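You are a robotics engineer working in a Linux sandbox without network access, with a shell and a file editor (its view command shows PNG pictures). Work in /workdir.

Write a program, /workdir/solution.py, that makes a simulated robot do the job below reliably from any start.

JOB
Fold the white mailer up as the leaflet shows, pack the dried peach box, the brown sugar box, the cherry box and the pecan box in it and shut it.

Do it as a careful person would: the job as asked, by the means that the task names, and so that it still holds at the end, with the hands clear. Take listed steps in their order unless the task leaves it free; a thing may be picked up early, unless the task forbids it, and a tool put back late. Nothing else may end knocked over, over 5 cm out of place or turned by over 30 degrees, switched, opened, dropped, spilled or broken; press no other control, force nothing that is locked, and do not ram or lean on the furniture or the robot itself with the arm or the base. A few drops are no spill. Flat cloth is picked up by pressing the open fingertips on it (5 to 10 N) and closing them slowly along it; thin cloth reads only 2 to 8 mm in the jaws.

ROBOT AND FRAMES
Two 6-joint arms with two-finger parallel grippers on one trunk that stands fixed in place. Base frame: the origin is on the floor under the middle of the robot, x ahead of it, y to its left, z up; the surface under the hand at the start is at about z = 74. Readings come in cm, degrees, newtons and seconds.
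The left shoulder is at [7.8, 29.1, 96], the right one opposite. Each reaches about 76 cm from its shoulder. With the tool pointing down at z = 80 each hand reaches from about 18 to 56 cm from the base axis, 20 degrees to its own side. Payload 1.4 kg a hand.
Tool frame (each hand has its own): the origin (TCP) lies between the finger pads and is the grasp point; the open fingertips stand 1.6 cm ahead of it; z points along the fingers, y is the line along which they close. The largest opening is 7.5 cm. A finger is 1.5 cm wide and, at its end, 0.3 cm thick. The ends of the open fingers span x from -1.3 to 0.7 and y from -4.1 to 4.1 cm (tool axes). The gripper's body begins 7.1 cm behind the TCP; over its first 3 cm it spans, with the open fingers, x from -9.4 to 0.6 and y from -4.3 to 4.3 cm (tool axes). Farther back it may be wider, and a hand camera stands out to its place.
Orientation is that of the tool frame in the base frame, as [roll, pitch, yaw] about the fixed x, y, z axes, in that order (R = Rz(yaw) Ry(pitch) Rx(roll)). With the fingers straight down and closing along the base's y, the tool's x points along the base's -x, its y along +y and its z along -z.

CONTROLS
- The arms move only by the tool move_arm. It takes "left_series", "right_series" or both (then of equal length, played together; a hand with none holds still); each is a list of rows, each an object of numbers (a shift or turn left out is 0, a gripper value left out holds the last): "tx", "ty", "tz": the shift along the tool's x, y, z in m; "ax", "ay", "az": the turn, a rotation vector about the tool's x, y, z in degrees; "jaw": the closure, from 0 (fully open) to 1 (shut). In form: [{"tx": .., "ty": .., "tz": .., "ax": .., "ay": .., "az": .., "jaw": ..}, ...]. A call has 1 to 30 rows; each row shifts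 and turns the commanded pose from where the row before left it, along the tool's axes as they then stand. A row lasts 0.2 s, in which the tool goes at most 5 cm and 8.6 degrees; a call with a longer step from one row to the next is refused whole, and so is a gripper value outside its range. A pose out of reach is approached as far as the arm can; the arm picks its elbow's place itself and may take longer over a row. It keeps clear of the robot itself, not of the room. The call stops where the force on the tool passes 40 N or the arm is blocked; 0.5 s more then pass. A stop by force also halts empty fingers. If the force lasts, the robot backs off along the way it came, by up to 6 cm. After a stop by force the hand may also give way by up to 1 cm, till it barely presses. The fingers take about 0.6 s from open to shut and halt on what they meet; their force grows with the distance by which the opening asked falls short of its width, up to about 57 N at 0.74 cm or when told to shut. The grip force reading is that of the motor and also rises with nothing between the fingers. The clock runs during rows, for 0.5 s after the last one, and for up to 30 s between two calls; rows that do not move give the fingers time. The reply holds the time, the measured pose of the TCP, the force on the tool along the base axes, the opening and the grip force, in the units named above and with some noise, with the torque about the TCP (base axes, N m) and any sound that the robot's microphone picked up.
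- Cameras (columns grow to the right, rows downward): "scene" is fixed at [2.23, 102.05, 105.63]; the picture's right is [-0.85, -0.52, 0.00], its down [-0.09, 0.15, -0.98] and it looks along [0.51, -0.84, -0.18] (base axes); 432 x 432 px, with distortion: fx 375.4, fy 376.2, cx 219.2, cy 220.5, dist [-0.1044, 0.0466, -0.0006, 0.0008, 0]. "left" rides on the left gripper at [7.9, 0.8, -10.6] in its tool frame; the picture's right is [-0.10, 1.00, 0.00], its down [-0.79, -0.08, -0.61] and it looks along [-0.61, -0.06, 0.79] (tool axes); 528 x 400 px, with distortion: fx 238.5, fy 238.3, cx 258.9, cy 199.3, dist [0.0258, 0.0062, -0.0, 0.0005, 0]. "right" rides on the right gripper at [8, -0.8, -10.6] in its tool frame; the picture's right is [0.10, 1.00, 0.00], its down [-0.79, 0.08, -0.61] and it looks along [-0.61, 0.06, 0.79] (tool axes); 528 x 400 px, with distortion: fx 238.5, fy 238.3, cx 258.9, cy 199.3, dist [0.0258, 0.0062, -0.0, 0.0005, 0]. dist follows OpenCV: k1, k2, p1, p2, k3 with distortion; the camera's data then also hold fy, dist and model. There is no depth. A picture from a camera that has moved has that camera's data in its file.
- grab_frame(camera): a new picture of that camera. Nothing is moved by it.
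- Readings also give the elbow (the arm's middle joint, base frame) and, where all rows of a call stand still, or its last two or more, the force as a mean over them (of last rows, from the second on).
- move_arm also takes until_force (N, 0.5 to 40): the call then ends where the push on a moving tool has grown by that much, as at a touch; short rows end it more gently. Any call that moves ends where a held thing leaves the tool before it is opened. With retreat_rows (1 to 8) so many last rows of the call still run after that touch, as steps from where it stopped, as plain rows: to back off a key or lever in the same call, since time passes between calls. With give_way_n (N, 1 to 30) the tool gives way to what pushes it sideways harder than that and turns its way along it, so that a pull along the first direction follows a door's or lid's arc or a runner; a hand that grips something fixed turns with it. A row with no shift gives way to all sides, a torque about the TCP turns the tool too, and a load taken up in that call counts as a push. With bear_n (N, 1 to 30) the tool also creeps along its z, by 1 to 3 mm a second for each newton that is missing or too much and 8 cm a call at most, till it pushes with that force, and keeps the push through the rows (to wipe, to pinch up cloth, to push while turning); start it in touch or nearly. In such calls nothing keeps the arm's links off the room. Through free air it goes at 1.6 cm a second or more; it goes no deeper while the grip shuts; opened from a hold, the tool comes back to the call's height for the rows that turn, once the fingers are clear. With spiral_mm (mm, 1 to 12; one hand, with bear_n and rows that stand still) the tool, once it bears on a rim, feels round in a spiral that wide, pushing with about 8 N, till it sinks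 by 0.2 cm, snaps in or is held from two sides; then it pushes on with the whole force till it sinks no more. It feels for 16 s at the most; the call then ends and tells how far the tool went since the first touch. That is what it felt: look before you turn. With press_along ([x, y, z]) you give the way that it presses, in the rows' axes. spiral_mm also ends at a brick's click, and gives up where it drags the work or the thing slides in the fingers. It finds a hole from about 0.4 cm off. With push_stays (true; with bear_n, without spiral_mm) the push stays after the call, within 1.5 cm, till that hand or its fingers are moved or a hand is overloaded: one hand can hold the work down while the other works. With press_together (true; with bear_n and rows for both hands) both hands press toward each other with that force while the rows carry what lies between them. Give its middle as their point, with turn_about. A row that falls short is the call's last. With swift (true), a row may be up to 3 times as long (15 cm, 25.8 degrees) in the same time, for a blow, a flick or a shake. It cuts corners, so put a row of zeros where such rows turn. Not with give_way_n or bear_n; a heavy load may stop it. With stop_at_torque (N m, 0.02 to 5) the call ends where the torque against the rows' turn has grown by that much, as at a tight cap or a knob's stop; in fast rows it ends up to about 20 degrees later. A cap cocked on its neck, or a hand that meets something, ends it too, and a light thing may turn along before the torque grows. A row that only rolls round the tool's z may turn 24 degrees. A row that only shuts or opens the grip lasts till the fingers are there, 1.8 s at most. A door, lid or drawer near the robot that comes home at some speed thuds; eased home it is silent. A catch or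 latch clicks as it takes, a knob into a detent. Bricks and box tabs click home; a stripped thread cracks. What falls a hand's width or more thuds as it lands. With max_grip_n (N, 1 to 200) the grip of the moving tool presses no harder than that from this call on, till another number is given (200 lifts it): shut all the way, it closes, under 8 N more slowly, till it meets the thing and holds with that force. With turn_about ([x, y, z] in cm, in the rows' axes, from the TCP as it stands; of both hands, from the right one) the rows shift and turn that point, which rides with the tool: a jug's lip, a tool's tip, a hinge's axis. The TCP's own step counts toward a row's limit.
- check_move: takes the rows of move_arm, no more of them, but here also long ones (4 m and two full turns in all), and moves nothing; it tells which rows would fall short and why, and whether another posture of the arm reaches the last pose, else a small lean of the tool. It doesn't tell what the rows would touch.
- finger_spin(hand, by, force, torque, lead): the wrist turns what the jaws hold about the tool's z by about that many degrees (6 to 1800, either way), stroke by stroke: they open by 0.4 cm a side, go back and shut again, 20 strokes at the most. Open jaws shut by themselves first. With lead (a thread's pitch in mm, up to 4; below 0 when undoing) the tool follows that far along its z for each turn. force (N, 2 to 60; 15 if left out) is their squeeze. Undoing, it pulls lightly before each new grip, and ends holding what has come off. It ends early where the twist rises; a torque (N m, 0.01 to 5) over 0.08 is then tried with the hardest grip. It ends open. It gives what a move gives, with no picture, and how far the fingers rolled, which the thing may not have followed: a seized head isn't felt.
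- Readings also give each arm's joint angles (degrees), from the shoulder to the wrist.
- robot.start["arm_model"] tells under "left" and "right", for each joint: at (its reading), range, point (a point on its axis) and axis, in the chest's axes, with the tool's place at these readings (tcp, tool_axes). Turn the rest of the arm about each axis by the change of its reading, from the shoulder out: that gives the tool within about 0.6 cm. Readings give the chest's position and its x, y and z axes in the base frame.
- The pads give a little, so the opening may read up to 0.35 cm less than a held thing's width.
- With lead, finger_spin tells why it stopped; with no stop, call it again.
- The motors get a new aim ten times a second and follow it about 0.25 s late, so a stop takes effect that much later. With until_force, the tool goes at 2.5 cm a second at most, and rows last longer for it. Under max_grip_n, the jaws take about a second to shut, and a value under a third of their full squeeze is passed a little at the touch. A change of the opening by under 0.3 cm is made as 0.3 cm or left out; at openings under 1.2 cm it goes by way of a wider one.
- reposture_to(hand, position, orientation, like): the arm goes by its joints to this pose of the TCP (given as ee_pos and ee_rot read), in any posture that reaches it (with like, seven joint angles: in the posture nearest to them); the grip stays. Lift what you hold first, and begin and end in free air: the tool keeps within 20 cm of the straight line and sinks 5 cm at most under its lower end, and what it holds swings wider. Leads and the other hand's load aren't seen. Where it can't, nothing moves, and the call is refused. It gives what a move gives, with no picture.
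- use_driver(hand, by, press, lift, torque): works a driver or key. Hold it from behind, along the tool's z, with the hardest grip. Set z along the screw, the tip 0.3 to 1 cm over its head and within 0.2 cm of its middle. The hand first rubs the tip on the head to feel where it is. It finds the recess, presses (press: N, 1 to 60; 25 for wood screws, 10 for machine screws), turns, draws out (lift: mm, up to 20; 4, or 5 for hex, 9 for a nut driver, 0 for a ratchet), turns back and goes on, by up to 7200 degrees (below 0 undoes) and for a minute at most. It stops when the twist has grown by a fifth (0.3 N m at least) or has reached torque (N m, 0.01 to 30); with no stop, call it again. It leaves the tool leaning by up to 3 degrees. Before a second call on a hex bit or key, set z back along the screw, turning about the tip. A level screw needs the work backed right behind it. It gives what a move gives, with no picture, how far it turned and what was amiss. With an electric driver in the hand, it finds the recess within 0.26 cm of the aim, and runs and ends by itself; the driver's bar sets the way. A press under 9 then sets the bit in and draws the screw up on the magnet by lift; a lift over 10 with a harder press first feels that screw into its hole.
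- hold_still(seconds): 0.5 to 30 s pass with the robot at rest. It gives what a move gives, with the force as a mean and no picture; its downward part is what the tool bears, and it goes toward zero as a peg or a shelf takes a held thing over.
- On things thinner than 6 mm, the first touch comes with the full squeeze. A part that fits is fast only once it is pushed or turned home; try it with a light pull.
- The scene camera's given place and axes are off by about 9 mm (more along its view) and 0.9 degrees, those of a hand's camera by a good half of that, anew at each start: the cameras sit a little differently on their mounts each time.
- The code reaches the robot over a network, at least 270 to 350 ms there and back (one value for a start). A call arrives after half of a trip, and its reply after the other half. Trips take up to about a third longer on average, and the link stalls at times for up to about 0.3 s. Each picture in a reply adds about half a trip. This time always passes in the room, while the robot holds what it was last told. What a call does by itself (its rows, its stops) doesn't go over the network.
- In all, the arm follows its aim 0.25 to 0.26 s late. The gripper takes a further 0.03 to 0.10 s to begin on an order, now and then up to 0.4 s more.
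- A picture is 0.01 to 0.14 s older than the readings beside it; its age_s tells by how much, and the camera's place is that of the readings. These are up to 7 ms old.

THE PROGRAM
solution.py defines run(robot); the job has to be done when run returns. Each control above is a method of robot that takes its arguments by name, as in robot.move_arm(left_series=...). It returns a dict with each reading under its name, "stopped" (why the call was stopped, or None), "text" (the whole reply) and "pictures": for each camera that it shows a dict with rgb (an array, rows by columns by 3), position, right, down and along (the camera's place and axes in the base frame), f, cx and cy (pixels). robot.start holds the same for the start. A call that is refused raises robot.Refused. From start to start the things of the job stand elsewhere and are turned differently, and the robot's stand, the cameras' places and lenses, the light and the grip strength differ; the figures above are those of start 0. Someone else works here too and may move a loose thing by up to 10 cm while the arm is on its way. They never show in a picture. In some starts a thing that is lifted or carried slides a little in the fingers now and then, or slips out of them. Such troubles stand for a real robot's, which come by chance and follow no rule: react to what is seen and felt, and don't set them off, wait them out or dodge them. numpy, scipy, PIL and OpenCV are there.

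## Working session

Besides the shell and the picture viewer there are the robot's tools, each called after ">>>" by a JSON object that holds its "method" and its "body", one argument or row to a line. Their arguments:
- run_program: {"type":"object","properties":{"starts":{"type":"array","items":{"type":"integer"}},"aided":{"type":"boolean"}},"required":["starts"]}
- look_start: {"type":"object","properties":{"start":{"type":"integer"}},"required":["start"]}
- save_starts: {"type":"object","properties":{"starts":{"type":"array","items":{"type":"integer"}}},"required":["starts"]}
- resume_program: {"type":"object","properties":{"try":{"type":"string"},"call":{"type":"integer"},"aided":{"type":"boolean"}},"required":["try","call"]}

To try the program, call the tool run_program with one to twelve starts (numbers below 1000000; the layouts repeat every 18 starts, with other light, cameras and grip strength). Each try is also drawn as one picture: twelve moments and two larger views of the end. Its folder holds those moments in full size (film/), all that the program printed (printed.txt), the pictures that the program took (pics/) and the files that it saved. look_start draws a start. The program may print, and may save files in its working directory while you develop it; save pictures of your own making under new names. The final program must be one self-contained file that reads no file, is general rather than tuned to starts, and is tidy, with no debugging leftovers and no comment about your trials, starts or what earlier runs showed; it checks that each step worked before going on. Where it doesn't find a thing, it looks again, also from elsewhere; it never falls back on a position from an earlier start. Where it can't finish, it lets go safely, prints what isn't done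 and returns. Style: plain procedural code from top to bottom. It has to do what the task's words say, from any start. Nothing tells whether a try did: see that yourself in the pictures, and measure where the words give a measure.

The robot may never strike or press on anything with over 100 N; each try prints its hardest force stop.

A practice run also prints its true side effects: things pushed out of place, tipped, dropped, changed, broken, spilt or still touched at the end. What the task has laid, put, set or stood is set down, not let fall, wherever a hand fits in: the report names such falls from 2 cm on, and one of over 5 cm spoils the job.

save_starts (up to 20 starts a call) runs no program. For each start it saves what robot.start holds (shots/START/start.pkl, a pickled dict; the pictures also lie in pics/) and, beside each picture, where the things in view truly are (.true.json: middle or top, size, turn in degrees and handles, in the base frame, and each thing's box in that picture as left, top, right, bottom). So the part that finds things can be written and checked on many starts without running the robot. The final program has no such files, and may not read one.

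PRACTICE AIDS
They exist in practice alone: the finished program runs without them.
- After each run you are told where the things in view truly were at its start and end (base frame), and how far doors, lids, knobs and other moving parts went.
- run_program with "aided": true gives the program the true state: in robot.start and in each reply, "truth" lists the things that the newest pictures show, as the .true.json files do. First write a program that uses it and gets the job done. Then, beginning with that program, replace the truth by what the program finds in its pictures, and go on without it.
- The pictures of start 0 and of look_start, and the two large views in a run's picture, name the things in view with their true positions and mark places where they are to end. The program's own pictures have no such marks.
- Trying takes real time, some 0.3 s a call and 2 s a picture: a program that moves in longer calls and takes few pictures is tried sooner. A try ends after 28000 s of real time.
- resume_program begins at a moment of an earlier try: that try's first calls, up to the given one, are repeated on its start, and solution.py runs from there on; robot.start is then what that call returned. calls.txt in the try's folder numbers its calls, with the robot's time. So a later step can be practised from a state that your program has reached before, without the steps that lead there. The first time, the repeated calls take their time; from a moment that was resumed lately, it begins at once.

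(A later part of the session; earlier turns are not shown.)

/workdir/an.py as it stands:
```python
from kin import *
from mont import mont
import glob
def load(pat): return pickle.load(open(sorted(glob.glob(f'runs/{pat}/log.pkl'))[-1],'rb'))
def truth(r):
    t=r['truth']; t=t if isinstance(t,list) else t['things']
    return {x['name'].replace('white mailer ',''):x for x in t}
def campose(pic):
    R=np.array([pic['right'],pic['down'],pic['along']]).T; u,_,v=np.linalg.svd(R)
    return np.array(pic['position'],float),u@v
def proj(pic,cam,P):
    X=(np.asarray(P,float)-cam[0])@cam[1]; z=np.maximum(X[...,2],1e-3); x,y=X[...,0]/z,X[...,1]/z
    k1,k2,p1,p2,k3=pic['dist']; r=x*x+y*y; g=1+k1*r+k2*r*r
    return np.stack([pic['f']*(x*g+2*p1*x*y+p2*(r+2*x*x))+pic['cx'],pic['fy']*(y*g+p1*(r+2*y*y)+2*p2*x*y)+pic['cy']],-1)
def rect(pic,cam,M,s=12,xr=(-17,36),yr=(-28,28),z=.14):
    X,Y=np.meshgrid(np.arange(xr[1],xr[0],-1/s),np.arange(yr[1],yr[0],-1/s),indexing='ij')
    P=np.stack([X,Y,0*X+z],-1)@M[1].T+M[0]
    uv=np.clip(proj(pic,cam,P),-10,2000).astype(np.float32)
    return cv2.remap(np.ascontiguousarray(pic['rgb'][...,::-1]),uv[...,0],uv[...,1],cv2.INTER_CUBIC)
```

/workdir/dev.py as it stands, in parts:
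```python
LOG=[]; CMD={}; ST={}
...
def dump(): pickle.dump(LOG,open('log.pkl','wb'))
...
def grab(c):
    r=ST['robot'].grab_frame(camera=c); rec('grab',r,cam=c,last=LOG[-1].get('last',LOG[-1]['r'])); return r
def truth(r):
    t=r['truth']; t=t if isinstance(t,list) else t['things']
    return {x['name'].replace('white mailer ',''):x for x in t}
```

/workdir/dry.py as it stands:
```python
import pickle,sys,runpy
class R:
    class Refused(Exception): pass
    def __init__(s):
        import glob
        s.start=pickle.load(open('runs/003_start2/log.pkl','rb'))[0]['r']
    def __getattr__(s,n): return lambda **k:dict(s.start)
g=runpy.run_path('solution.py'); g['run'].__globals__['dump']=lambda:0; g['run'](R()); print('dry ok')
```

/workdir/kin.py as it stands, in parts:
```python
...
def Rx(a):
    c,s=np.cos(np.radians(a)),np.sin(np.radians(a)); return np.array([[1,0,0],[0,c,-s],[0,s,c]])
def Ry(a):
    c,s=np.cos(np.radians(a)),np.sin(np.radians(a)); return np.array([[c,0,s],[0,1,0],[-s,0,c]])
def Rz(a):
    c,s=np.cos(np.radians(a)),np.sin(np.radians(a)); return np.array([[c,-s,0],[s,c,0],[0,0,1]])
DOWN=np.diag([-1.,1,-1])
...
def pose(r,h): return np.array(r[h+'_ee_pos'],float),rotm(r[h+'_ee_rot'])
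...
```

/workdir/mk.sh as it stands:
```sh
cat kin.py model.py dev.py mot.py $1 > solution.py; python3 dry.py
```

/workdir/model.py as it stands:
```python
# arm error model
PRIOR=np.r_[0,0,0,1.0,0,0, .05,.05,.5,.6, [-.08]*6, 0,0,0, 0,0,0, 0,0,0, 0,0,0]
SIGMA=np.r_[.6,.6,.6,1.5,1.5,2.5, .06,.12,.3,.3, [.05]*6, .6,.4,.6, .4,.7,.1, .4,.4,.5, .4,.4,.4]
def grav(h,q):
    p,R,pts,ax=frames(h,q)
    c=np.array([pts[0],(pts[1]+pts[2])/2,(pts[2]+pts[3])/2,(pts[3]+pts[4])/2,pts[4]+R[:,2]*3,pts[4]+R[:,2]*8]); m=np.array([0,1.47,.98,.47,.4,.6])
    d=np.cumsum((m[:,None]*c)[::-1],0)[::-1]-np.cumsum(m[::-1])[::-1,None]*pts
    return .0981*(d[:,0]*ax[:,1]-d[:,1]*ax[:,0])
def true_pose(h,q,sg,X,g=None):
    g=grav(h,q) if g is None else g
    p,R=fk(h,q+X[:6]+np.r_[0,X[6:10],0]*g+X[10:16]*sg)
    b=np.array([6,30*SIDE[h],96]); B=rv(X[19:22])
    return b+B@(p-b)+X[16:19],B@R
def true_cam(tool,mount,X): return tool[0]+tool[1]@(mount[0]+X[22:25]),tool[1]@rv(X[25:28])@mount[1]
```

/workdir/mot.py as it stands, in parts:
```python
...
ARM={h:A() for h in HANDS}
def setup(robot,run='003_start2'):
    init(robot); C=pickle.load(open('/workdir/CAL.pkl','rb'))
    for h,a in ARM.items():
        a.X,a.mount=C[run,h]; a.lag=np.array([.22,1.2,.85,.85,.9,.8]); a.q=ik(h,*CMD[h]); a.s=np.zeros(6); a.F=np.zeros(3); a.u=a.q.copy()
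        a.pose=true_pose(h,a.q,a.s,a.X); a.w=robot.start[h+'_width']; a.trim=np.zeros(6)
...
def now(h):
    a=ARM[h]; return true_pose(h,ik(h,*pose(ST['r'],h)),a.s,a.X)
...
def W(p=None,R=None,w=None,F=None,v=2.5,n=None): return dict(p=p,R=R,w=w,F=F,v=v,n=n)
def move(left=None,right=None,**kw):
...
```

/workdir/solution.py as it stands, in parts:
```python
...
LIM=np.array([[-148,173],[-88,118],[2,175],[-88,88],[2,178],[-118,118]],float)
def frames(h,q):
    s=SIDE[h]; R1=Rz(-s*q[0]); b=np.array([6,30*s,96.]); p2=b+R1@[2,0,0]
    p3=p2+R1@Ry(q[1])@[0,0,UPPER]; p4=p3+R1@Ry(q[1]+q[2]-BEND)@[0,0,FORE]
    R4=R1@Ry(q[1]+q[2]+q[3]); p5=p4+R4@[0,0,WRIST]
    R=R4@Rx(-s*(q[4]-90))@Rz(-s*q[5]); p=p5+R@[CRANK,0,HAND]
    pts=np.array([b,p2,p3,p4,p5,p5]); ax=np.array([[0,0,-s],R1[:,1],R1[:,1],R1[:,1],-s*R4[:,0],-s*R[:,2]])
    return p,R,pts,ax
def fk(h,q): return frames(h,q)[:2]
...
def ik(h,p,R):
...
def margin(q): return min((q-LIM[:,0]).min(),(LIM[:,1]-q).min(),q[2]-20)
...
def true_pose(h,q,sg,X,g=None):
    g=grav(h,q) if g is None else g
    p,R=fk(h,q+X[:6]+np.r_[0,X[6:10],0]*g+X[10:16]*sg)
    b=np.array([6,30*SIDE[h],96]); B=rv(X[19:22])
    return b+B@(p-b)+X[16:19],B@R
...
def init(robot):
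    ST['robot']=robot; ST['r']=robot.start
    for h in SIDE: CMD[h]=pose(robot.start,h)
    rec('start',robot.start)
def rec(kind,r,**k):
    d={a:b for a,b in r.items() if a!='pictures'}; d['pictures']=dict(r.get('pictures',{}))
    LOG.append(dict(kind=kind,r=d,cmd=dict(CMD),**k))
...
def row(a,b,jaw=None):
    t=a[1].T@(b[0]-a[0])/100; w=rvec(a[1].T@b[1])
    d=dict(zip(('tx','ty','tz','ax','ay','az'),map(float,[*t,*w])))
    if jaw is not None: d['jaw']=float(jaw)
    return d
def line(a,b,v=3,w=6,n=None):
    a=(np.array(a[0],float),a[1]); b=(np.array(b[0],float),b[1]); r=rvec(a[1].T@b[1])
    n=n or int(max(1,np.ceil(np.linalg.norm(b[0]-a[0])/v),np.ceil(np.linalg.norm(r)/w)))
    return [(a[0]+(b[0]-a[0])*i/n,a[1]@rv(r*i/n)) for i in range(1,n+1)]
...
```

```bash
cd /workdir; ls v; ls runs/012*; cat runs/012*/o.txt
```

```text
a.png
mosaic.png
s1.png
s2.png
calls.txt
film
film.png
log.pkl
o.txt
pics
printed.txt
solution.py
side3 e[-0.3 -0.1 -0.5] F[-0.  3. -3.] 0.9 0.3 0.2
side6 e[-0.3 -0.  -0.3] F[ 0.  4. -3.] 2.6 2.2 2.1
side10 e[-0.3 -0.  -0.4] F[-0.  4. -3.] 4.2 4.1 3.7
side15 e[-0.3  0.  -0.5] F[-1.  4. -3.] 6.7 6.3 5.9
side20 e[-0.3  0.  -0.4] F[ 0.  3. -4.] 9.8 8.4 7.8
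side25 e[-0.3  0.  -0.6] F[-2.  3. -3.] 11.3 11.0 10.4
side30 e[-0.2 -1.2 -0.7] F[-0.  1. -3.] 0.8 -0.8 -0.8
side40 e[ 0.  -1.1 -0.8] F[-1.  1. -4.] 0.8 -0.8 -0.8
free e[-0.2  0.1 -0. ] F[-7. -1. -1.] ? -0.8 -0.8
free e[-0.1  0.3  0. ] F[-8. -1. -1.] ? -0.8 -0.8
front0 e[0.5 0.3 0.1] F[-11.   0.  -4.] 0.1
front3 e[ 0.6  0.3 -0.2] F[-11.   4.  -5.] 0.3
front6 e[ 0.6  0.2 -0.4] F[-11.   3.  -5.] 2.2
front10 e[ 0.5  0.2 -0.4] F[-12.  -0.  -5.] 5.7
front15 e[ 0.4  0.2 -0.6] F[-12.   1.  -5.] 9.1
front20 e[ 0.3  0.2 -0.9] F[-13.   1.  -6.] 11.5
front25 e[ 0.2  0.3 -1.2] F[-10.   1.  -6.] 14.2
front30 e[ 0.   0.3 -1.4] F[-11.   1.  -6.] 17.3
front40 e[-0.5  0.3 -1.9] F[-10.   1.  -5.] 21.9
front50 e[ 1.6 -0.6 -1.5] F[-4.  3.  1.] 7.6
free e[-0.3  0.3 -0.1] F[ 4. -4. -2.] 7.6
to70 e[-0.   0.1 -0.1] F[-6.  4.  0.] 10.0
free e[-0.   0.3  0.2] F[ 5. -3. -2.] 10.0
to90 e[ 0.  0. -0.] F[-7.  4. -0.] 9.6
free e[-0.1  0.3 -0. ] F[ 5. -5. -3.] 9.6
to110 e[-0.1  0.2 -0.1] F[-7.  4.  0.] 9.7
free e[-0.1  0.1 -0. ] F[ 4. -3. -1.] 9.7
to130 e[-0.2  0.1 -0.1] F[-7.  5.  1.] 9.6
free e[-0.3  0.3  0.1] F[ 4. -3. -2.] 9.5
free e[-0.3  0.2  0.1] F[ 3. -3. -2.] 9.5
```

View /workdir/runs/012_start2/film.png

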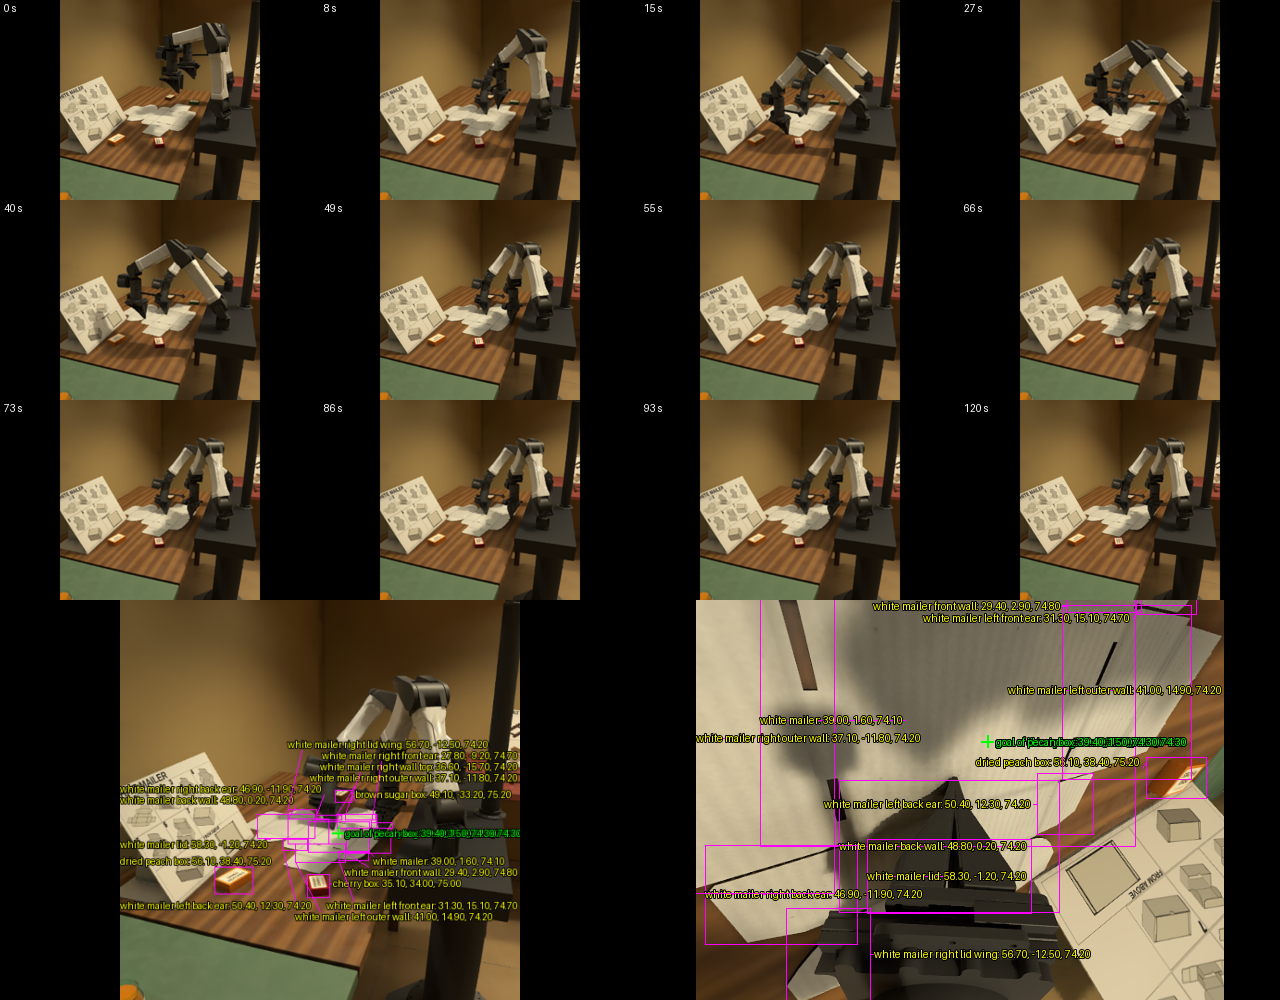

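```bash
cd /workdir; python3 - <<'E'
import json,glob
seen={}
for f in glob.glob('shots/2/pics/*.true.json'):
    for t in json.load(open(f))['things']:
        seen[t['name']]=t
import numpy as np
from kin import *
c=np.array([39.0,1.5,74]);M=Rz(-8)
for n,t in seen.items():
    if 'handles' in t: print(n,[M.T@(np.array(h)-c) for h in t['handles']])
    elif 'moves' not in t: print(t)
E
ls pics | head -30; ls runs/012*/film runs/012*/pics; cat runs/012*/printed.txt | tail; tail -3 runs/012*/calls.txt
```

```text
{'name': 'white mailer', 'centre': [39.0, 1.5, 74.1], 'size': [19.6, 12.3, 0.3], 'yaw': -98.0, 'tilt': 0, 'foot_top_z': [74.0, 74.3], 'box': [94, 120, 234, 196]}
{'name': 'dried peach box', 'centre': [56.1, 38.4, 75.2], 'size': [8.0, 5.2, 2.4], 'yaw': -106.0, 'tilt': 0, 'foot_top_z': [74.0, 76.4], 'box': [375, 212, 413, 236]}
{'name': 'white mailer inside', 'top': [39.4, 1.5, 74.3], 'size': [15.2, 9.6], 'yaw': -98.0}
{'name': 'brown sugar box', 'centre': [49.1, -33.2, 75.2], 'size': [8.0, 5.2, 2.4], 'yaw': 78.0, 'tilt': 0, 'foot_top_z': [74.0, 76.4], 'box': [-13, 211, 34, 243]}
{'name': 'cherry box', 'centre': [35.1, 34.0, 75.0], 'size': [6.8, 4.6, 2.1], 'yaw': 117.0, 'tilt': 0, 'foot_top_z': [74.0, 76.1], 'box': [356, 93, 420, 150]}
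{'name': 'pecan box', 'centre': [29.1, -28.4, 75.0], 'size': [6.8, 4.6, 2.1], 'yaw': 1.0, 'tilt': 0, 'foot_top_z': [74.0, 76.1]}
white mailer left front ear [array([-9.3 , 14.45,  0.1 ])]
white mailer right front ear [array([ -9.18, -14.42,   0.1 ])]
white mailer left inner wall [array([-0.07, 24.23,  0.1 ])]
white mailer right inner wall [array([  0.17, -24.21,   0.1 ])]
white mailer left back ear [array([ 9.27, 14.53,  0.1 ])]
runs/012_start2/film:
00_0s.png
01_8s.png
02_15s.png
03_27s.png
04_40s.png
05_49s.png
06_55s.png
07_66s.png
08_73s.png
09_86s.png
10_93s.png
11_120s.png

runs/012_start2/pics:
000_left.json
000_left.png
000_right.json
000_right.png
000_scene.json
000_scene.png
001_scene.json
001_scene.png
005_left.json
005_left.png
008_left.json
008_left.png
026_scene.json
026_scene.png
40 93.4 s move_arm
41 119.2 s hold_still
42 120.2 s move_arm
```

```bash
cd /workdir; cat > e7.py <<'E'
def run(robot):
    setup(robot); grab('scene')
    c=np.array([39.0,1.5,74]); M=Rz(-8); out=[]
    def at(p,R,tip=(0,0,1.6),**k): R=M@R@DOWN; return W(c+M@p-R@tip,R,**k)
    def note(s,*names):
        p,Q=now('left'); e=M.T@(p-ARM['left'].pose[0]); T=truth(ST['r'])
        out.append(f"{len(LOG)-1} {s} e{e.round(1)} F{(M.T@ST['r']['left_wrist_force']).round(0)} "+' '.join(str(T[n]['now']) if n in T else '?' for n in names)+f" M{T['white mailer']['centre']} {T['white mailer']['yaw']}"); open('o.txt','w').write('\n'.join(out))
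    H=Rx(30); R=Rz(-90); tip=(0,.25,1.6); N=('front wall',); Y=5
    move(right=at([3,-8,8],H,w=0),left=at([-14.5,Y,12],R,w=0))
    move(right=[at([3,-3,1],H),at([3,-3,.3],H),W(F=[0,0,-24],n=4)])
    arc=lambda a,r,o=0:np.array([-6.15,Y,.14])+Ry(a)@[-r,0,-.14-o]
    move(left=[at([-14.5,Y,4],R,tip),at([-14.5,Y,.5],R,tip),at([-14.5,Y,0],R,tip,F=[0,0,-3],n=3),at([-13.4,Y,0],R,tip,n=3)]); grab('scene')
    move(left=W(F=M@[14,0,-6],n=8),right=W(F=M@[-5,0,-24],n=8))
    move(left=[at(arc(0,7.28),R,tip,F=M@[14,0,0],n=1)]+[at(arc(a,7.28),R,tip,F=M@Ry(a)@[14,0,min(a*.4,5)],n=1) for a in (4,8,12,16,20,24)]); note('pry',*N)
    move(left=[at(arc(10,7.28),R,tip,F=0,n=3),at([-15,Y,2],R)]); note('free',*N)
    R=Ry(-12)@Rz(-90); tip=(0,.45,.7)
    move(left=[at([-14.5,Y,0],R,F=[0,0,-2],n=3),at([-13.6,Y,0],R,n=2),W(F=M@[8,0,-2],n=3)]); note('in',*N)
    for a in (15,25,35,45):
        move(left=at(arc(a,7.28),R,tip,F=M@Ry(a)@[7,0,5],n=3)); note(f'front{a}',*N)
    move(left=[at(arc(30,7.28),R,tip,F=0,n=3),at([-14,Y,3],R)],right=W(F=M@[0,0,-24],n=4)); note('free',*N)
    tip=(0,.25,1.6); a0=30
    for A in (60,75,90,105,120):
        P=lambda a,f:at(arc(a,5.8),Ry(min(-12,max(a-110,-25)) if a<98 else a-110)@Rz(-90),tip,F=M@Ry(a)@[0,0,f],n=2)
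        move(left=[P(a0-10,0),P(a0,0)]+[P(a,min((a-a0)*.4,6)) for a in np.linspace(a0,A,5)[1:]]+[W(n=2)]); note(f'to{A}',*N)
        move(left=[P(A-15,0),P(A-30,0),P(A-45,0)]); note('free',*N); a0=truth(ST['r']).get('front wall',{}).get('now',A-15) or A-15
    robot.hold_still(seconds=25); move(left=W(n=1)); note('free',*N)
    grab('scene'); dump()
E
sh mk.sh e7.py
```

```text
dry ok
```

>>> {"method": "run_program", "body": {
  "starts": [2],
  "aided": true
}}

```text
start 2: the program ran to its end; ended at 85 s after 27 calls; force stops 0; side effects: gift is still touched; picture: runs/013_start2/film.png
truly, at the start (base frame, cm): white mailer middle [39.0, 1.5, 74.1], turned -98.0 degrees; dried peach box middle [56.1, 38.4, 75.2], turned -106.0 degrees; white mailer inside top [39.4, 1.5, 74.3], turned -98.0 degrees; brown sugar box middle [49.1, -33.2, 75.2], turned 78.0 degrees; cherry box middle [35.1, 34.0, 75.0], turned 117.0 degrees; pecan box middle [29.1, -28.4, 75.0], turned 1.0 degrees; white mailer left front ear middle [31.1, 15.0, 74.1], turned to -0.0 degrees (shut 90.0, open 0.0); white mailer right front ear middle [27.8, -9.3, 74.1], turned to -0.0 degrees (shut 90.0, open 0.0); white mailer left outer wall middle [40.9, 14.9, 74.1], turned to 0.0 degrees (shut 90.0, open 0.0); white mailer left wall top middle [41.4, 18.8, 74.1], turned to 0.0 degrees (shut 90.0, open 0.0); white mailer front wall middle [29.4, 2.8, 74.1], turned to 0.0 degrees (shut 90.0, open 0.0); white mailer left inner wall middle [41.9, 22.7, 74.1], turned to 0.0 degrees (shut 90.0, open 0.0); white mailer right outer wall middle [37.2, -11.9, 74.1], turned to -0.0 degrees (shut 90.0, open 0.0); white mailer right wall top middle [36.7, -15.8, 74.1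], turned to 0.0 degrees (shut 90.0, open 0.0); white mailer right inner wall middle [36.2, -19.7, 74.1], turned to 0.0 degrees (shut 90.0, open 0.0); white mailer left back ear middle [50.3, 12.4, 74.1], turned to 0.0 degrees (shut 90.0, open 0.0)
truly, at the end (base frame, cm): white mailer middle [39.8, 1.2, 74.1], turned -101.0 degrees; dried peach box middle [56.1, 38.4, 75.2], turned -106.0 degrees; white mailer inside top [40.2, 1.1, 74.3], turned -101.0 degrees; brown sugar box middle [49.1, -33.2, 75.2], turned 78.0 degrees; cherry box middle [35.1, 34.0, 75.0], turned 117.0 degrees; pecan box middle [29.1, -28.4, 75.0], turned 1.0 degrees; white mailer front wall middle [30.2, 3.1, 74.4], turned to 4.2 degrees (shut 90.0, open 0.0); white mailer back wall middle [49.4, -0.6, 74.2], turned to 0.0 degrees (shut 90.0, open 0.0); white mailer left front ear middle [32.6, 15.1, 74.4], turned to 0.0 degrees (shut 90.0, open 0.0); white mailer right outer wall middle [37.2, -12.0, 74.2], turned to 0.0 degrees (shut 90.0, open 0.0); white mailer right back ear middle [47.0, -12.6, 74.2], turned to 0.1 degrees (shut 90.0, open 0.0); white mailer right wall top middle [36.5, -15.9, 74.2], turned to -0.0 degrees (shut 90.0, open 0.0); white mailer left outer wall middle [42.3, 14.5, 74.2], turned to 0.0 degrees (shut 90.0, open 0.0); white mailer right front ear middle [28.0, -9.0, 74.4], turned to 0.0 degrees (shut 90.0, open 0.0); white mailer left wall top middle [43.1, 18.4, 74.2], turned to -0.0 degrees (shut 90.0, open 0.0); white mailer lid middle [58.9, -2.4, 74.2], turned to -0.0 degrees (shut 90.0, open 0.0)
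truly, parts that move: white mailer left front ear turns from 90 (shut) to 0 (open) degrees: -0 at the start, -0 to -0 on the way, 0 at the end; white mailer right front ear turns from 90 (shut) to 0 (open) degrees: -0 at the start, -0 to -0 on the way, 0 at the end; white mailer left outer wall turns from 90 (shut) to 0 (open) degrees: 0 at the start, 0 to 0.1 on the way, 0 at the end; white mailer left wall top turns from 90 (shut) to 0 (open) degrees: 0 at the start, 0 to 0 on the way, -0 at the end; white mailer front wall turns from 90 (shut) to 0 (open) degrees: 0 at the start, 0 to 21.1 on the way, 4.2 at the end; white mailer left inner wall turns from 90 (shut) to 0 (open) degrees: 0 at the start, 0 to 0 on the way, 0 at the end; white mailer right outer wall turns from 90 (shut) to 0 (open) degrees: -0 at the start, -0 to -0 on the way, 0 at the end; white mailer right wall top turns from 90 (shut) to 0 (open) degrees: 0 at the start, 0 to 0 on the way, -0 at the end
```

```bash
cd /workdir; cat $(ls -d runs/* | tail -1)/o.txt
```

```text
7 pry e[ 1.4  0.7 -0.2] F[-12.   3.  -5.] 21.1 M[39.8, 1.2, 74.1] -101.0
8 free e[-0.2  0.4 -0. ] F[ 3. -3. -3.] 4.8 M[39.8, 1.2, 74.1] -101.0
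9 in e[ 1.1 -0.6  0.7] F[-7. -1. -1.] 4.9 M[39.8, 1.2, 74.1] -101.0
10 front15 e[ 1.2 -0.6  0.6] F[-8. -1. -6.] 10.7 M[39.8, 1.2, 74.1] -101.0
11 front25 e[ 4.3 -2.1  1.9] F[-1. -1. -4.] 6.7 M[39.8, 1.2, 74.1] -101.0
12 front35 e[ 4.4 -2.   1.9] F[-1. -1. -5.] 6.7 M[39.8, 1.2, 74.1] -101.0
13 front45 e[ 4.3 -1.7  1.8] F[-1. -1. -3.] 6.7 M[39.8, 1.2, 74.1] -101.0
14 free e[-0.1  0.5 -0.1] F[ 4. -3. -3.] 6.7 M[39.8, 1.2, 74.1] -101.0
15 to60 e[ 2.8 -1.3  2.2] F[-1. -0. -4.] 6.7 M[39.8, 1.2, 74.1] -101.0
16 free e[-0.3  0.5 -0.1] F[1. 1. 3.] 6.6 M[39.8, 1.2, 74.1] -101.0
17 to75 e[ 2.8 -1.2  1.8] F[-5.  3.  1.] 4.2 M[39.8, 1.2, 74.1] -101.0
18 free e[-0.3  0.5 -0.3] F[ 1. -0.  2.] 4.2 M[39.8, 1.2, 74.1] -101.0
19 to90 e[ 3.  -1.   1.3] F[-5.  4.  0.] 4.2 M[39.8, 1.2, 74.1] -101.0
20 free e[-0.3  0.4 -0.3] F[1. 1. 3.] 4.2 M[39.8, 1.2, 74.1] -101.0
21 to105 e[ 3.3 -1.   0.6] F[-6.  4.  0.] 4.2 M[39.8, 1.2, 74.1] -101.0
22 free e[-0.2  0.5 -0.1] F[ 3. -4. -2.] 4.2 M[39.8, 1.2, 74.1] -101.0
23 to120 e[ 3.2 -0.5 -0.3] F[-8.  5.  1.] 4.2 M[39.8, 1.2, 74.1] -101.0
24 free e[-0.4  0.4 -0.2] F[ 4. -3. -2.] 4.2 M[39.8, 1.2, 74.1] -101.0
25 free e[-0.2  0.3 -0.1] F[ 3. -3. -2.] 4.2 M[39.8, 1.2, 74.1] -101.0
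```

```bash
cd /workdir; cat > mot.py <<'E'
import copy
HANDS=('left','right')
KP=np.array([80,80,80,10,10,10.])
TIP=np.array([0,0,1.6])
class A: pass
ARM={h:A() for h in HANDS}
OUT=[]
def setup(robot,run='003_start2',resume=None):
    init(robot); C=pickle.load(open('/workdir/CAL.pkl','rb'))
    for h,a in ARM.items():
        a.X,a.mount=C[run,h]; a.lag=np.array([.22,1.2,.85,.85,.9,.8]); a.q=ik(h,*CMD[h]); a.s=np.zeros(6); a.F=np.zeros(3); a.u=a.q.copy()
        a.pose=true_pose(h,a.q,a.s,a.X); a.w=robot.start[h+'_width']; a.trim=np.zeros(6)
    if resume:
        import glob
        e=pickle.load(open(glob.glob(f'/workdir/runs/{resume[0]}*/log.pkl')[0],'rb'))[resume[1]]
        for h in HANDS: ARM[h].__dict__.update(e['arm'][h]); CMD[h]=e['cmd'][h]
def load_of(h,q,F):
    p,R,pts,ax=frames(h,q); return np.cross(ax,p+R@TIP-pts)@F/100
def actual(h,q,F):
    a=ARM[h]; return true_pose(h,q-np.r_[.05,a.X[6:10],.6]*load_of(h,q,F),a.s,a.X)
def solve(h,P,F=np.zeros(3)):
    a=ARM[h]; t=ik(h,*P); q=t-a.X[:6]
    if t[2]<=0: return t
    for _ in range(3): q=q+t-ik(h,*actual(h,q,F))
    return q
def read(h): return ik(h,*pose(ST['r'],h))
def force(h):
    a=ARM[h]; q=read(h); t=np.radians(ik(h,*CMD[h])-q-a.lag*a.s)*KP; w=1/(np.radians(a.lag)*KP)
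    return np.linalg.lstsq(np.array([load_of(h,q,f) for f in np.eye(3)]).T*w[:,None],t*w,rcond=None)[0]
def now(h): return actual(h,read(h),force(h) if ARM[h].F.any() else np.zeros(3))
def command(h,P,F):
    a=ARM[h]; q=solve(h,P,F); u=q+np.degrees(load_of(h,q,F)/KP)+a.trim
    a.s=np.clip(a.s+(u-a.u)/.1,-1,1); a.u=u; a.q=q; a.pose=P; a.F=F
    return fk(h,np.clip(u+a.lag*a.s,LIM[:,0]+.5,LIM[:,1]-.5))
def W(p=None,R=None,w=None,F=None,v=2.5,n=None): return dict(p=p,R=R,w=w,F=F,v=v,n=n)
def move(left=None,right=None,**kw):
    S={}
    for h,ws in (('left',left),('right',right)):
        if ws is None: continue
        a=ARM[h]; S[h]=[(CMD[h],a.w)]
        for x in ([ws] if isinstance(ws,dict) else ws):
            P=line(a.pose,(a.pose[0] if x['p'] is None else x['p'],a.pose[1] if x['R'] is None else x['R']),x['v'],5,x['n'])
            F0=a.F; F1=F0 if x['F'] is None else np.zeros(3)+x['F']; w0=a.w; a.w=w0 if x['w'] is None else x['w']
            for i,y in enumerate(P):
                if margin(solve(h,y))<0: dump(); raise Exception(f'reach {h} {y[0]} {solve(h,y)}')
                f=(i+1)/len(P); S[h].append((command(h,y,F0+(F1-F0)*f),a.w))
    n=max(map(len,S.values())); rows={h:[] for h in S}
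    for h in S: S[h]+=[S[h][-1]]*(n-len(S[h]))
    for i in range(1,n):
        k=max(len(line(S[h][i-1][0],S[h][i][0],4.8,8.4)) for h in S)
        for h in S: rows[h]+=[(y,S[h][i][1]) for y in line(S[h][i-1][0],S[h][i][0],n=k)]
    for i in range(0,len(rows[h]),30):
        arg={}
        for h in S:
            arg[h+'_series']=[]
            for y,w in rows[h][i:i+30]: arg[h+'_series'].append(row(CMD[h],y,np.clip(1-w/7.5,0,1))); CMD[h]=y
        r=ST['r']=ST['robot'].move_arm(**arg,**kw); rec('move',r,want={h:ARM[h].pose for h in HANDS},now={h:now(h) for h in HANDS},tag=ST.get('tag',''),arm={h:copy.deepcopy(ARM[h].__dict__) for h in HANDS})
        if r['stopped'] or 'out of reach' in r['text']: dump(); raise Exception(f"{r['stopped']} {[l for l in r['text'].splitlines() if 'reach' in l]}")
    return r
def tag(s): ST['tag']=s
AB={'front wall':'F','back wall':'B','lid':'L','tuck flap':'T'}
for s_ in ('left','right'):
    for n_,a_ in (('front ear','fe'),('back ear','be'),('outer wall','O'),('wall top','t'),('inner wall','I'),('lid wing','W')): AB[s_+' '+n_]=s_[0]+a_
ANG={a:0. for a in AB.values()}; BOX={}
def sync():
    T=truth(ST['r']); s=''
    for n,a in AB.items():
        if n in T:
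            if abs(T[n]['now']-ANG[a])>.5: s+=f" {a}={T[n]['now']:.0f}"; ANG[a]=T[n]['now']
    if 'white mailer' in T:
        m=T['white mailer']; c=np.array(m['centre'][:2]+[74.]); M=Rz(m['yaw']+90)
        if not BOX or np.linalg.norm(c-BOX['c'])>.01 or abs(M-BOX['M']).max()>1e-4 or m['tilt']: s+=f" M{m['centre']} {m['yaw']+90:.0f} t{m['tilt']}"
        BOX.update(c=c,M=M)
    return s
def at(p,R,tip=TIP,F=None,**k):
    R=BOX['M']@R@DOWN; return W(BOX['c']+BOX['M']@p-R@tip,R,F=None if F is None else BOX['M']@(np.zeros(3)+F),**k)
def push(F,n=3): return W(F=BOX['M']@(np.zeros(3)+F),n=n)
def where(h,tip=TIP):
    p,R=now(h); return BOX['M'].T@(p+R@tip-BOX['c'])
def note(s,*hs):
    t=sync(); M=BOX['M']; f=lambda v,d=1:'('+' '.join(f'{x:.{d}f}' for x in v)+')'
    for h in hs: s+=f" {h[0]}{f(where(h))} e{f(M.T@(now(h)[0]-ARM[h].pose[0]))} F{f(M.T@force(h),0)}"+(f" w{ST['r'][h+'_width']}" if ST['r'][h+'_width']>.05 else '')
    OUT.append(f"{len(LOG)-1} {s}{t} "+' '.join(l for l in ST['r'].get('text','').splitlines() if 'sound' in l.lower() or 'heard' in l or 'click' in l)); open('o.txt','w').write('\n'.join(OUT)+'\n')
E
cat > dry.py <<'E'
import pickle,sys,runpy,numpy as np
from scipy.spatial.transform import Rotation as Rot
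g=runpy.run_path('solution.py'); G=g['run'].__globals__
class R:
    class Refused(Exception): pass
    def __init__(s):
        s.start=pickle.load(open('runs/003_start2/log.pkl','rb'))[0]['r']
    def reply(s,**k):
        d=dict(s.start)
        for h,a in G['ARM'].items():
            p,Q=G['fk'](h,a.q); d[h+'_ee_pos']=list(p); d[h+'_ee_rot']=list(Rot.from_matrix(Q).as_euler('xyz',degrees=True))
        return d
    def __getattr__(s,n): return s.reply
G['dump']=lambda:0; g['run'](R()); print('dry ok',len(G['LOG']))
E
cat > o.sh <<'E'
cat $(ls -d /workdir/runs/* | tail -1)/o.txt
E
cat > e7.py <<'E'
def run(robot):
    setup(robot); grab('scene'); sync()
    H=Rx(35); R=Rz(-90); tip=(0,.25,1.6); Y=4
    move(right=at([4,-8,8],H,w=0),left=at([-14.5,Y,12],R,w=0))
    move(right=[at([4,0,1],H),at([4,0,.3],H),push([0,0,-22],4)]); note('hold','right')
    def arc(a,p0,a0=0): return p0+(Ry(a)-Ry(a0))@[-7.28,0,-.14]
    move(left=[at([-14.5,Y,4],R,tip),at([-14.5,Y,.5],R,tip),at([-14.5,Y,0],R,tip,F=[0,0,-4],n=3),at([-13.4,Y,0],R,tip,n=3),push([6,0,-4])]); note('touch','left')
    p0=where('left',tip)
    move(left=at(p0,R,tip,F=[12,0,-4],n=4),right=push([-9,0,-22],4)); note('load','left','right')
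    p0=where('left',tip)
    move(left=[at(p0,R,tip,F=[12,0,0],n=1)]+[at(arc(a,p0),R,tip,F=Ry(a)@[12,0,min(a*.3,5)],n=1) for a in (4,8,12,16,20,24)]); note('pry','left')
    for a in (28,32): move(left=at(arc(a,p0),R,tip,F=Ry(a)@[12,0,5],n=2)); note('pry','left')
    move(left=[at(arc(14,p0),R,tip,F=0,n=3),at([-15,Y,2],R)],right=push([0,0,-22])); note('free','left')
    R=Ry(-12)@Rz(-90); a0=ANG['F']
    move(left=[at([-14.5,Y,0],R,F=[0,0,-4],n=3),at([-13.4,Y,0],R,n=2),push([6,0,-4])],right=push([-5,0,-22],6)); note('in','left'); p0=where('left'); a0=ANG['F']
    for a in (20,30,40,50):
        move(left=at(arc(a,p0,a0),R,F=Ry(a)@[7,0,min(5,(a-a0)*.3)],n=3)); note(f'front{a}','left')
    move(left=[at(arc(30,p0,a0),R,F=0,n=3),at([-14,Y,2],R)],right=push([0,0,-22],4)); note('free','left')
    tip=(0,.25,1.6); a0=ANG['F'] or 30
    for A in (65,80,95,110,125):
        P=lambda a,f:at(np.array([-6.15,Y+2,.14])+Ry(a)@[-5.8,0,-.14],Ry(max(a-110,-18))@Rz(-90),tip,F=Ry(a)@[0,0,f],n=2)
        move(left=[P(a0-15,0),P(a0,0)]+[P(a,min((a-a0)*.4,6)) for a in np.linspace(a0,A,5)[1:]]+[W(n=2)]); note(f'to{A}','left')
        move(left=[P(A-15,0),P(A-30,0),P(A-45,0)]); note('free'); a0=ANG['F'] or A-15
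    robot.hold_still(seconds=25); move(left=W(n=1)); note('free')
    grab('scene'); dump()
E
sh mk.sh e7.py
```

```text
dry ok 28
```

>>> {"method": "run_program", "body": {
  "starts": [2],
  "aided": true
}}

```text
start 2: the program crashed; ended at 23 s after 10 calls; force stops 1, the hardest at 40 N; side effects: gift is still touched; gift front is still touched; picture: runs/014_start2/film.png
truly, at the start (base frame, cm): white mailer middle [39.0, 1.5, 74.1], turned -98.0 degrees; dried peach box middle [56.1, 38.4, 75.2], turned -106.0 degrees; white mailer inside top [39.4, 1.5, 74.3], turned -98.0 degrees; brown sugar box middle [49.1, -33.2, 75.2], turned 78.0 degrees; cherry box middle [35.1, 34.0, 75.0], turned 117.0 degrees; pecan box middle [29.1, -28.4, 75.0], turned 1.0 degrees; white mailer left front ear middle [31.1, 15.0, 74.1], turned to -0.0 degrees (shut 90.0, open 0.0); white mailer right front ear middle [27.8, -9.3, 74.1], turned to -0.0 degrees (shut 90.0, open 0.0); white mailer left outer wall middle [40.9, 14.9, 74.1], turned to 0.0 degrees (shut 90.0, open 0.0); white mailer left wall top middle [41.4, 18.8, 74.1], turned to 0.0 degrees (shut 90.0, open 0.0); white mailer front wall middle [29.4, 2.8, 74.1], turned to 0.0 degrees (shut 90.0, open 0.0); white mailer left inner wall middle [41.9, 22.7, 74.1], turned to 0.0 degrees (shut 90.0, open 0.0); white mailer right outer wall middle [37.2, -11.9, 74.1], turned to -0.0 degrees (shut 90.0, open 0.0); white mailer right wall top middle [36.7, -15.8, 74.1], turned to 0.0 degrees (shut 90.0, open 0.0); white mailer right inner wall middle [36.2, -19.7, 74.1], turned to 0.0 degrees (shut 90.0, open 0.0); white mailer left back ear middle [50.3, 12.4, 74.1], turned to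 0.0 degrees (shut 90.0, open 0.0)
truly, at the end (base frame, cm): white mailer middle [39.2, 1.4, 74.1], turned -98.0 degrees; dried peach box middle [56.1, 38.4, 75.2], turned -106.0 degrees; white mailer inside top [39.6, 1.3, 74.3], turned -98.0 degrees; brown sugar box middle [49.1, -33.2, 75.2], turned 78.0 degrees; cherry box middle [35.1, 34.0, 75.0], turned 117.0 degrees; white mailer front wall middle [29.6, 2.8, 74.8], turned to 10.0 degrees (shut 90.0, open 0.0); white mailer back wall middle [49.0, -0.1, 74.2], turned to 0.0 degrees (shut 90.0, open 0.0); white mailer left front ear middle [31.5, 14.9, 74.8], turned to 0.0 degrees (shut 90.0, open 0.0); white mailer right back ear middle [47.0, -12.2, 74.2], turned to 0.0 degrees (shut 90.0, open 0.0); white mailer right outer wall middle [37.3, -12.0, 74.2], turned to 0.0 degrees (shut 90.0, open 0.0); white mailer left back ear middle [50.6, 12.1, 74.2], turned to 0.0 degrees (shut 90.0, open 0.0); white mailer left outer wall middle [41.2, 14.7, 74.2], turned to 0.0 degrees (shut 90.0, open 0.0); white mailer lid middle [58.5, -1.5, 74.2], turned to -0.0 degrees (shut 90.0, open 0.0); white mailer right front ear middle [28.0, -9.4, 74.8], turned to 0.0 degrees (shut 90.0, open 0.0); white mailer right wall top middle [36.7, -16.0, 74.2], turned to 0.0 degrees (shut 90.0, open 0.0); white mailer left wall top middle [41.8, 18.7, 74.2], turned to -0.0 degrees (shut 90.0, open 0.0)
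truly, parts that move: white mailer left front ear turns from 90 (shut) to 0 (open) degrees: -0 at the start, -0 to -0 on the way, 0 at the end; white mailer right front ear turns from 90 (shut) to 0 (open) degrees: -0 at the start, -0 to -0 on the way, 0 at the end; white mailer left outer wall turns from 90 (shut) to 0 (open) degrees: 0 at the start, 0 to 0 on the way, 0 at the end; white mailer left wall top turns from 90 (shut) to 0 (open) degrees: 0 at the start, 0 to 0 on the way, -0 at the end; white mailer front wall turns from 90 (shut) to 0 (open) degrees: 0 at the start, 0 to 29.7 on the way, 10 at the end; white mailer left inner wall turns from 90 (shut) to 0 (open) degrees: 0 at the start, 0 to 0 on the way, 0 at the end; white mailer right outer wall turns from 90 (shut) to 0 (open) degrees: -0 at the start, -0 to -0 on the way, 0 at the end; white mailer right wall top turns from 90 (shut) to 0 (open) degrees: 0 at the start, 0 to 0 on the way, 0 at the end
Traceback (most recent call last):
  File "solution.py", line 198, in run
    move(left=[at([-14.5,Y,0],R,F=[0,0,-4],n=3),at([-13.4,Y,0],R,n=2),push([6,0,-4])],right=push([-5,0,-22],6)); note('in','left'); p0=where('left'); a0=ANG['F']
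    ~~~~^^^^^^^^^^^^^^^^^^^^^^^^^^^^^^^^^^^^^^^^^^^^^^^^^^^^^^^^^^^^^^^^^^^^^^^^^^^^^^^^^^^^^^^^^^^^^^^^^^^^^^^
  File "solution.py", line 158, in move
    if r['stopped'] or 'out of reach' in r['text']: dump(); raise Exception(f"{r['stopped']} {[l for l in r['text'].splitlines() if 'reach' in l]}")
                                                            ^^^^^^^^^^^^^^^^^^^^^^^^^^^^^^^^^^^^^^^^^^^^^^^^^^^^^^^^^^^^^^^^^^^^^^^^^^^^^^^^^^^^^^^^
Exception: stopped in row 8 (right hand): the force on the tool passed its limit at 40 N (the readings are from after the stop); the commanded pose is now the measured one []
```

```bash
sh /workdir/o.sh
```

```text
3 hold r(3.3 0.5 0.6) e(-0.7 0.4 0.2) F(1 -0 -23) 
4 touch l(-13.8 4.3 0.0) e(-0.0 0.3 0.0) F(6 -1 -2) M[39.1, 1.5, 74.1] -8 t0 
5 load l(-14.1 4.5 0.1) e(-0.2 0.1 0.1) F(13 -0 -5) r(3.8 0.6 0.4) e(-0.1 0.6 0.1) F(-9 -1 -22) 
6 pry l(-13.5 4.4 2.7) e(-0.0 -0.1 -0.3) F(13 0 2) F=22 
7 pry l(-13.3 4.4 3.1) e(-0.0 -0.1 -0.4) F(13 0 1) F=25 
8 pry l(-13.0 4.4 3.7) e(-0.0 -0.1 -0.3) F(12 0 1) F=30 
9 free l(-15.2 4.3 1.6) e(-0.1 0.3 -0.4) F(-0 -0 3) F=10 
```

```bash
cd /workdir; python3 - <<'E'
from an import *
for p in ('013*','014*'):
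  L=load(p)
  for i,e in enumerate(L[:12]):
    if e['kind']=='move': print(i,e['r']['right_wrist_force'],e['r']['right_wrist_torque'],e['r']['left_wrist_force'])
print(L[-1]['r']['text'])
E
sed -i 's/-22\]/-17]/g' e7.py; sh mk.sh e7.py
```

```text
2 [-4.2, -0.4, 1.9] [-0.13, 0.02, -0.02] [0.1, 0.3, 2.9]
3 [2.8, 0.7, 25.3] [0.06, 0.08, -0.05] [0.4, -0.1, 2.9]
4 [2.6, 1.0, 26.0] [0.05, 0.03, -0.07] [-5.3, 3.4, 4.9]
6 [7.2, -1.2, 25.3] [0.17, -0.14, -0.17] [-11.5, 2.5, -0.5]
7 [6.0, -1.8, 24.9] [0.02, -0.01, -0.1] [-11.9, 4.5, -4.8]
8 [6.1, -2.1, 24.1] [0.09, -0.04, -0.08] [2.9, -3.2, -2.6]
9 [7.0, -1.3, 24.1] [0.12, 0.01, -0.08] [-6.9, 0.3, -0.8]
10 [7.3, -2.2, 24.4] [0.0, -0.15, -0.12] [-7.6, 0.4, -5.5]
11 [7.1, -2.5, 25.0] [0.05, -0.14, -0.11] [-1.4, -0.4, -3.9]
2 [-6.4, -0.7, 1.6] [-0.13, 0.02, -0.02] [0.1, 0.3, 2.9]
3 [-1.9, -0.6, 24.8] [0.28, 0.0, 0.02] [0.4, -0.1, 2.9]
4 [-0.6, -1.3, 25.0] [0.26, 0.04, 0.03] [-5.7, -0.8, -1.2]
5 [11.8, 2.4, 22.1] [0.1, -0.13, -0.22] [-8.5, -4.4, -0.3]
6 [11.3, 2.4, 22.2] [0.05, -0.04, -0.19] [-14.1, 2.7, -4.3]
7 [12.3, 2.1, 22.6] [0.03, -0.07, -0.2] [-15.2, 2.2, -3.9]
8 [12.6, 2.0, 22.1] [0.04, -0.04, -0.2] [-14.2, 2.7, -2.1]
9 [-1.7, -0.1, 17.8] [0.32, 0.03, 0.19] [3.6, -3.5, -2.8]
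10 [0.4, -1.3, 2.6] [0.02, -0.06, 0.0] [-0.8, 0.2, 0.2]
t: 23.0
left_ee_pos: [25.85, 6.66, 76.04]
left_ee_rot: [168.0, 1.7, 80.8]
left_wrist_force: [-0.8, 0.2, 0.2]
left_wrist_torque: [-0.01, 0.06, -0.02]
left_width: 0.0
left_gripper_force: 40.9
left_joint angles: [59.3, 27.3, 0.0, 127.9, 15.7, 98.1, -40.3]
left_elbow: [13.21, 17.91, 119.48]
right_ee_pos: [42.4, 0.92, 76.09]
right_ee_rot: [144.1, -1.1, 169.2]
right_wrist_force: [0.4, -1.3, 2.6]
right_wrist_torque: [0.02, -0.06, 0.0]
right_width: 0.0
right_gripper_force: 0.1
right_joint angles: [27.6, 50.1, 0.0, 94.9, 11.4, 62.0, 44.7]
right_elbow: [25.71, -19.7, 112.89]
left joints allow a turn about the tool's z of: [20.0, -50.0]
right joints allow a turn about the tool's z of: [70.0, -170.0]
chest position: [0.01, -0.0, 96.02]
chest axes: [[1.0, 0.0, 0.0], [0.0, 1.0, 0.0], [0.0, 0.0, 1.0]]
stops so far: 1, the hardest at 40 N
stopped in row 8 (right hand): the force on the tool passed its limit at 40 N (the readings are from after the stop); the commanded pose is now the measured one
dry ok 28
```

>>> {"method": "run_program", "body": {
  "starts": [2],
  "aided": true
}}

```text
start 2: the program ran to its end; ended at 86 s after 28 calls; force stops 0; side effects: gift is still touched; picture: runs/015_start2/film.png
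truly, at the start (base frame, cm): white mailer middle [39.0, 1.5, 74.1], turned -98.0 degrees; dried peach box middle [56.1, 38.4, 75.2], turned -106.0 degrees; white mailer inside top [39.4, 1.5, 74.3], turned -98.0 degrees; brown sugar box middle [49.1, -33.2, 75.2], turned 78.0 degrees; cherry box middle [35.1, 34.0, 75.0], turned 117.0 degrees; pecan box middle [29.1, -28.4, 75.0], turned 1.0 degrees; white mailer left front ear middle [31.1, 15.0, 74.1], turned to -0.0 degrees (shut 90.0, open 0.0); white mailer right front ear middle [27.8, -9.3, 74.1], turned to -0.0 degrees (shut 90.0, open 0.0); white mailer left outer wall middle [40.9, 14.9, 74.1], turned to 0.0 degrees (shut 90.0, open 0.0); white mailer left wall top middle [41.4, 18.8, 74.1], turned to 0.0 degrees (shut 90.0, open 0.0); white mailer front wall middle [29.4, 2.8, 74.1], turned to 0.0 degrees (shut 90.0, open 0.0); white mailer left inner wall middle [41.9, 22.7, 74.1], turned to 0.0 degrees (shut 90.0, open 0.0); white mailer right outer wall middle [37.2, -11.9, 74.1], turned to -0.0 degrees (shut 90.0, open 0.0); white mailer right wall top middle [36.7, -15.8, 74.1], turned to 0.0 degrees (shut 90.0, open 0.0); white mailer right inner wall middle [36.2, -19.7, 74.1], turned to 0.0 degrees (shut 90.0, open 0.0); white mailer left back ear middle [50.3, 12.4, 74.1], turned to 0.0 degrees (shut 90.0, open 0.0)
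truly, at the end (base frame, cm): white mailer middle [39.3, 1.3, 74.1], turned -98.0 degrees; dried peach box middle [56.1, 38.4, 75.2], turned -106.0 degrees; white mailer inside top [39.7, 1.2, 74.3], turned -98.0 degrees; brown sugar box middle [49.1, -33.2, 75.2], turned 78.0 degrees; cherry box middle [35.1, 34.0, 75.0], turned 117.0 degrees; pecan box middle [29.1, -28.4, 75.0], turned 1.0 degrees; white mailer back wall middle [49.1, -0.1, 74.2], turned to 0.0 degrees (shut 90.0, open 0.0); white mailer front wall middle [30.7, 2.6, 76.6], turned to 43.5 degrees (shut 90.0, open 0.0); white mailer left front ear middle [32.5, 14.7, 76.6], turned to 0.0 degrees (shut 90.0, open 0.0); white mailer right back ear middle [47.1, -12.2, 74.2], turned to 0.0 degrees (shut 90.0, open 0.0); white mailer left outer wall middle [41.3, 14.7, 74.2], turned to 0.3 degrees (shut 90.0, open 0.0); white mailer right outer wall middle [37.4, -12.0, 74.2], turned to 0.3 degrees (shut 90.0, open 0.0); white mailer left back ear middle [50.7, 12.0, 74.2], turned to 0.0 degrees (shut 90.0, open 0.0); white mailer left wall top middle [41.9, 18.6, 74.2], turned to 0.0 degrees (shut 90.0, open 0.0); white mailer lid middle [58.6, -1.5, 74.2], turned to -0.0 degrees (shut 90.0, open 0.0); white mailer right front ear middle [28.9, -9.6, 76.6], turned to 0.0 degrees (shut 90.0, open 0.0)
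truly, parts that move: white mailer left front ear turns from 90 (shut) to 0 (open) degrees: -0 at the start, -0 to -0 on the way, 0 at the end; white mailer right front ear turns from 90 (shut) to 0 (open) degrees: -0 at the start, -0 to -0 on the way, 0 at the end; white mailer left outer wall turns from 90 (shut) to 0 (open) degrees: 0 at the start, 0 to 0.3 on the way, 0.3 at the end; white mailer left wall top turns from 90 (shut) to 0 (open) degrees: 0 at the start, 0 to 0 on the way, 0 at the end; white mailer front wall turns from 90 (shut) to 0 (open) degrees: 0 at the start, 0 to 110.4 on the way, 43.5 at the end; white mailer left inner wall turns from 90 (shut) to 0 (open) degrees: 0 at the start, 0 to 0 on the way, 0 at the end; white mailer right outer wall turns from 90 (shut) to 0 (open) degrees: -0 at the start, -0 to 0.3 on the way, 0.3 at the end; white mailer right wall top turns from 90 (shut) to 0 (open) degrees: 0 at the start, 0 to 0 on the way, -0 at the end
```

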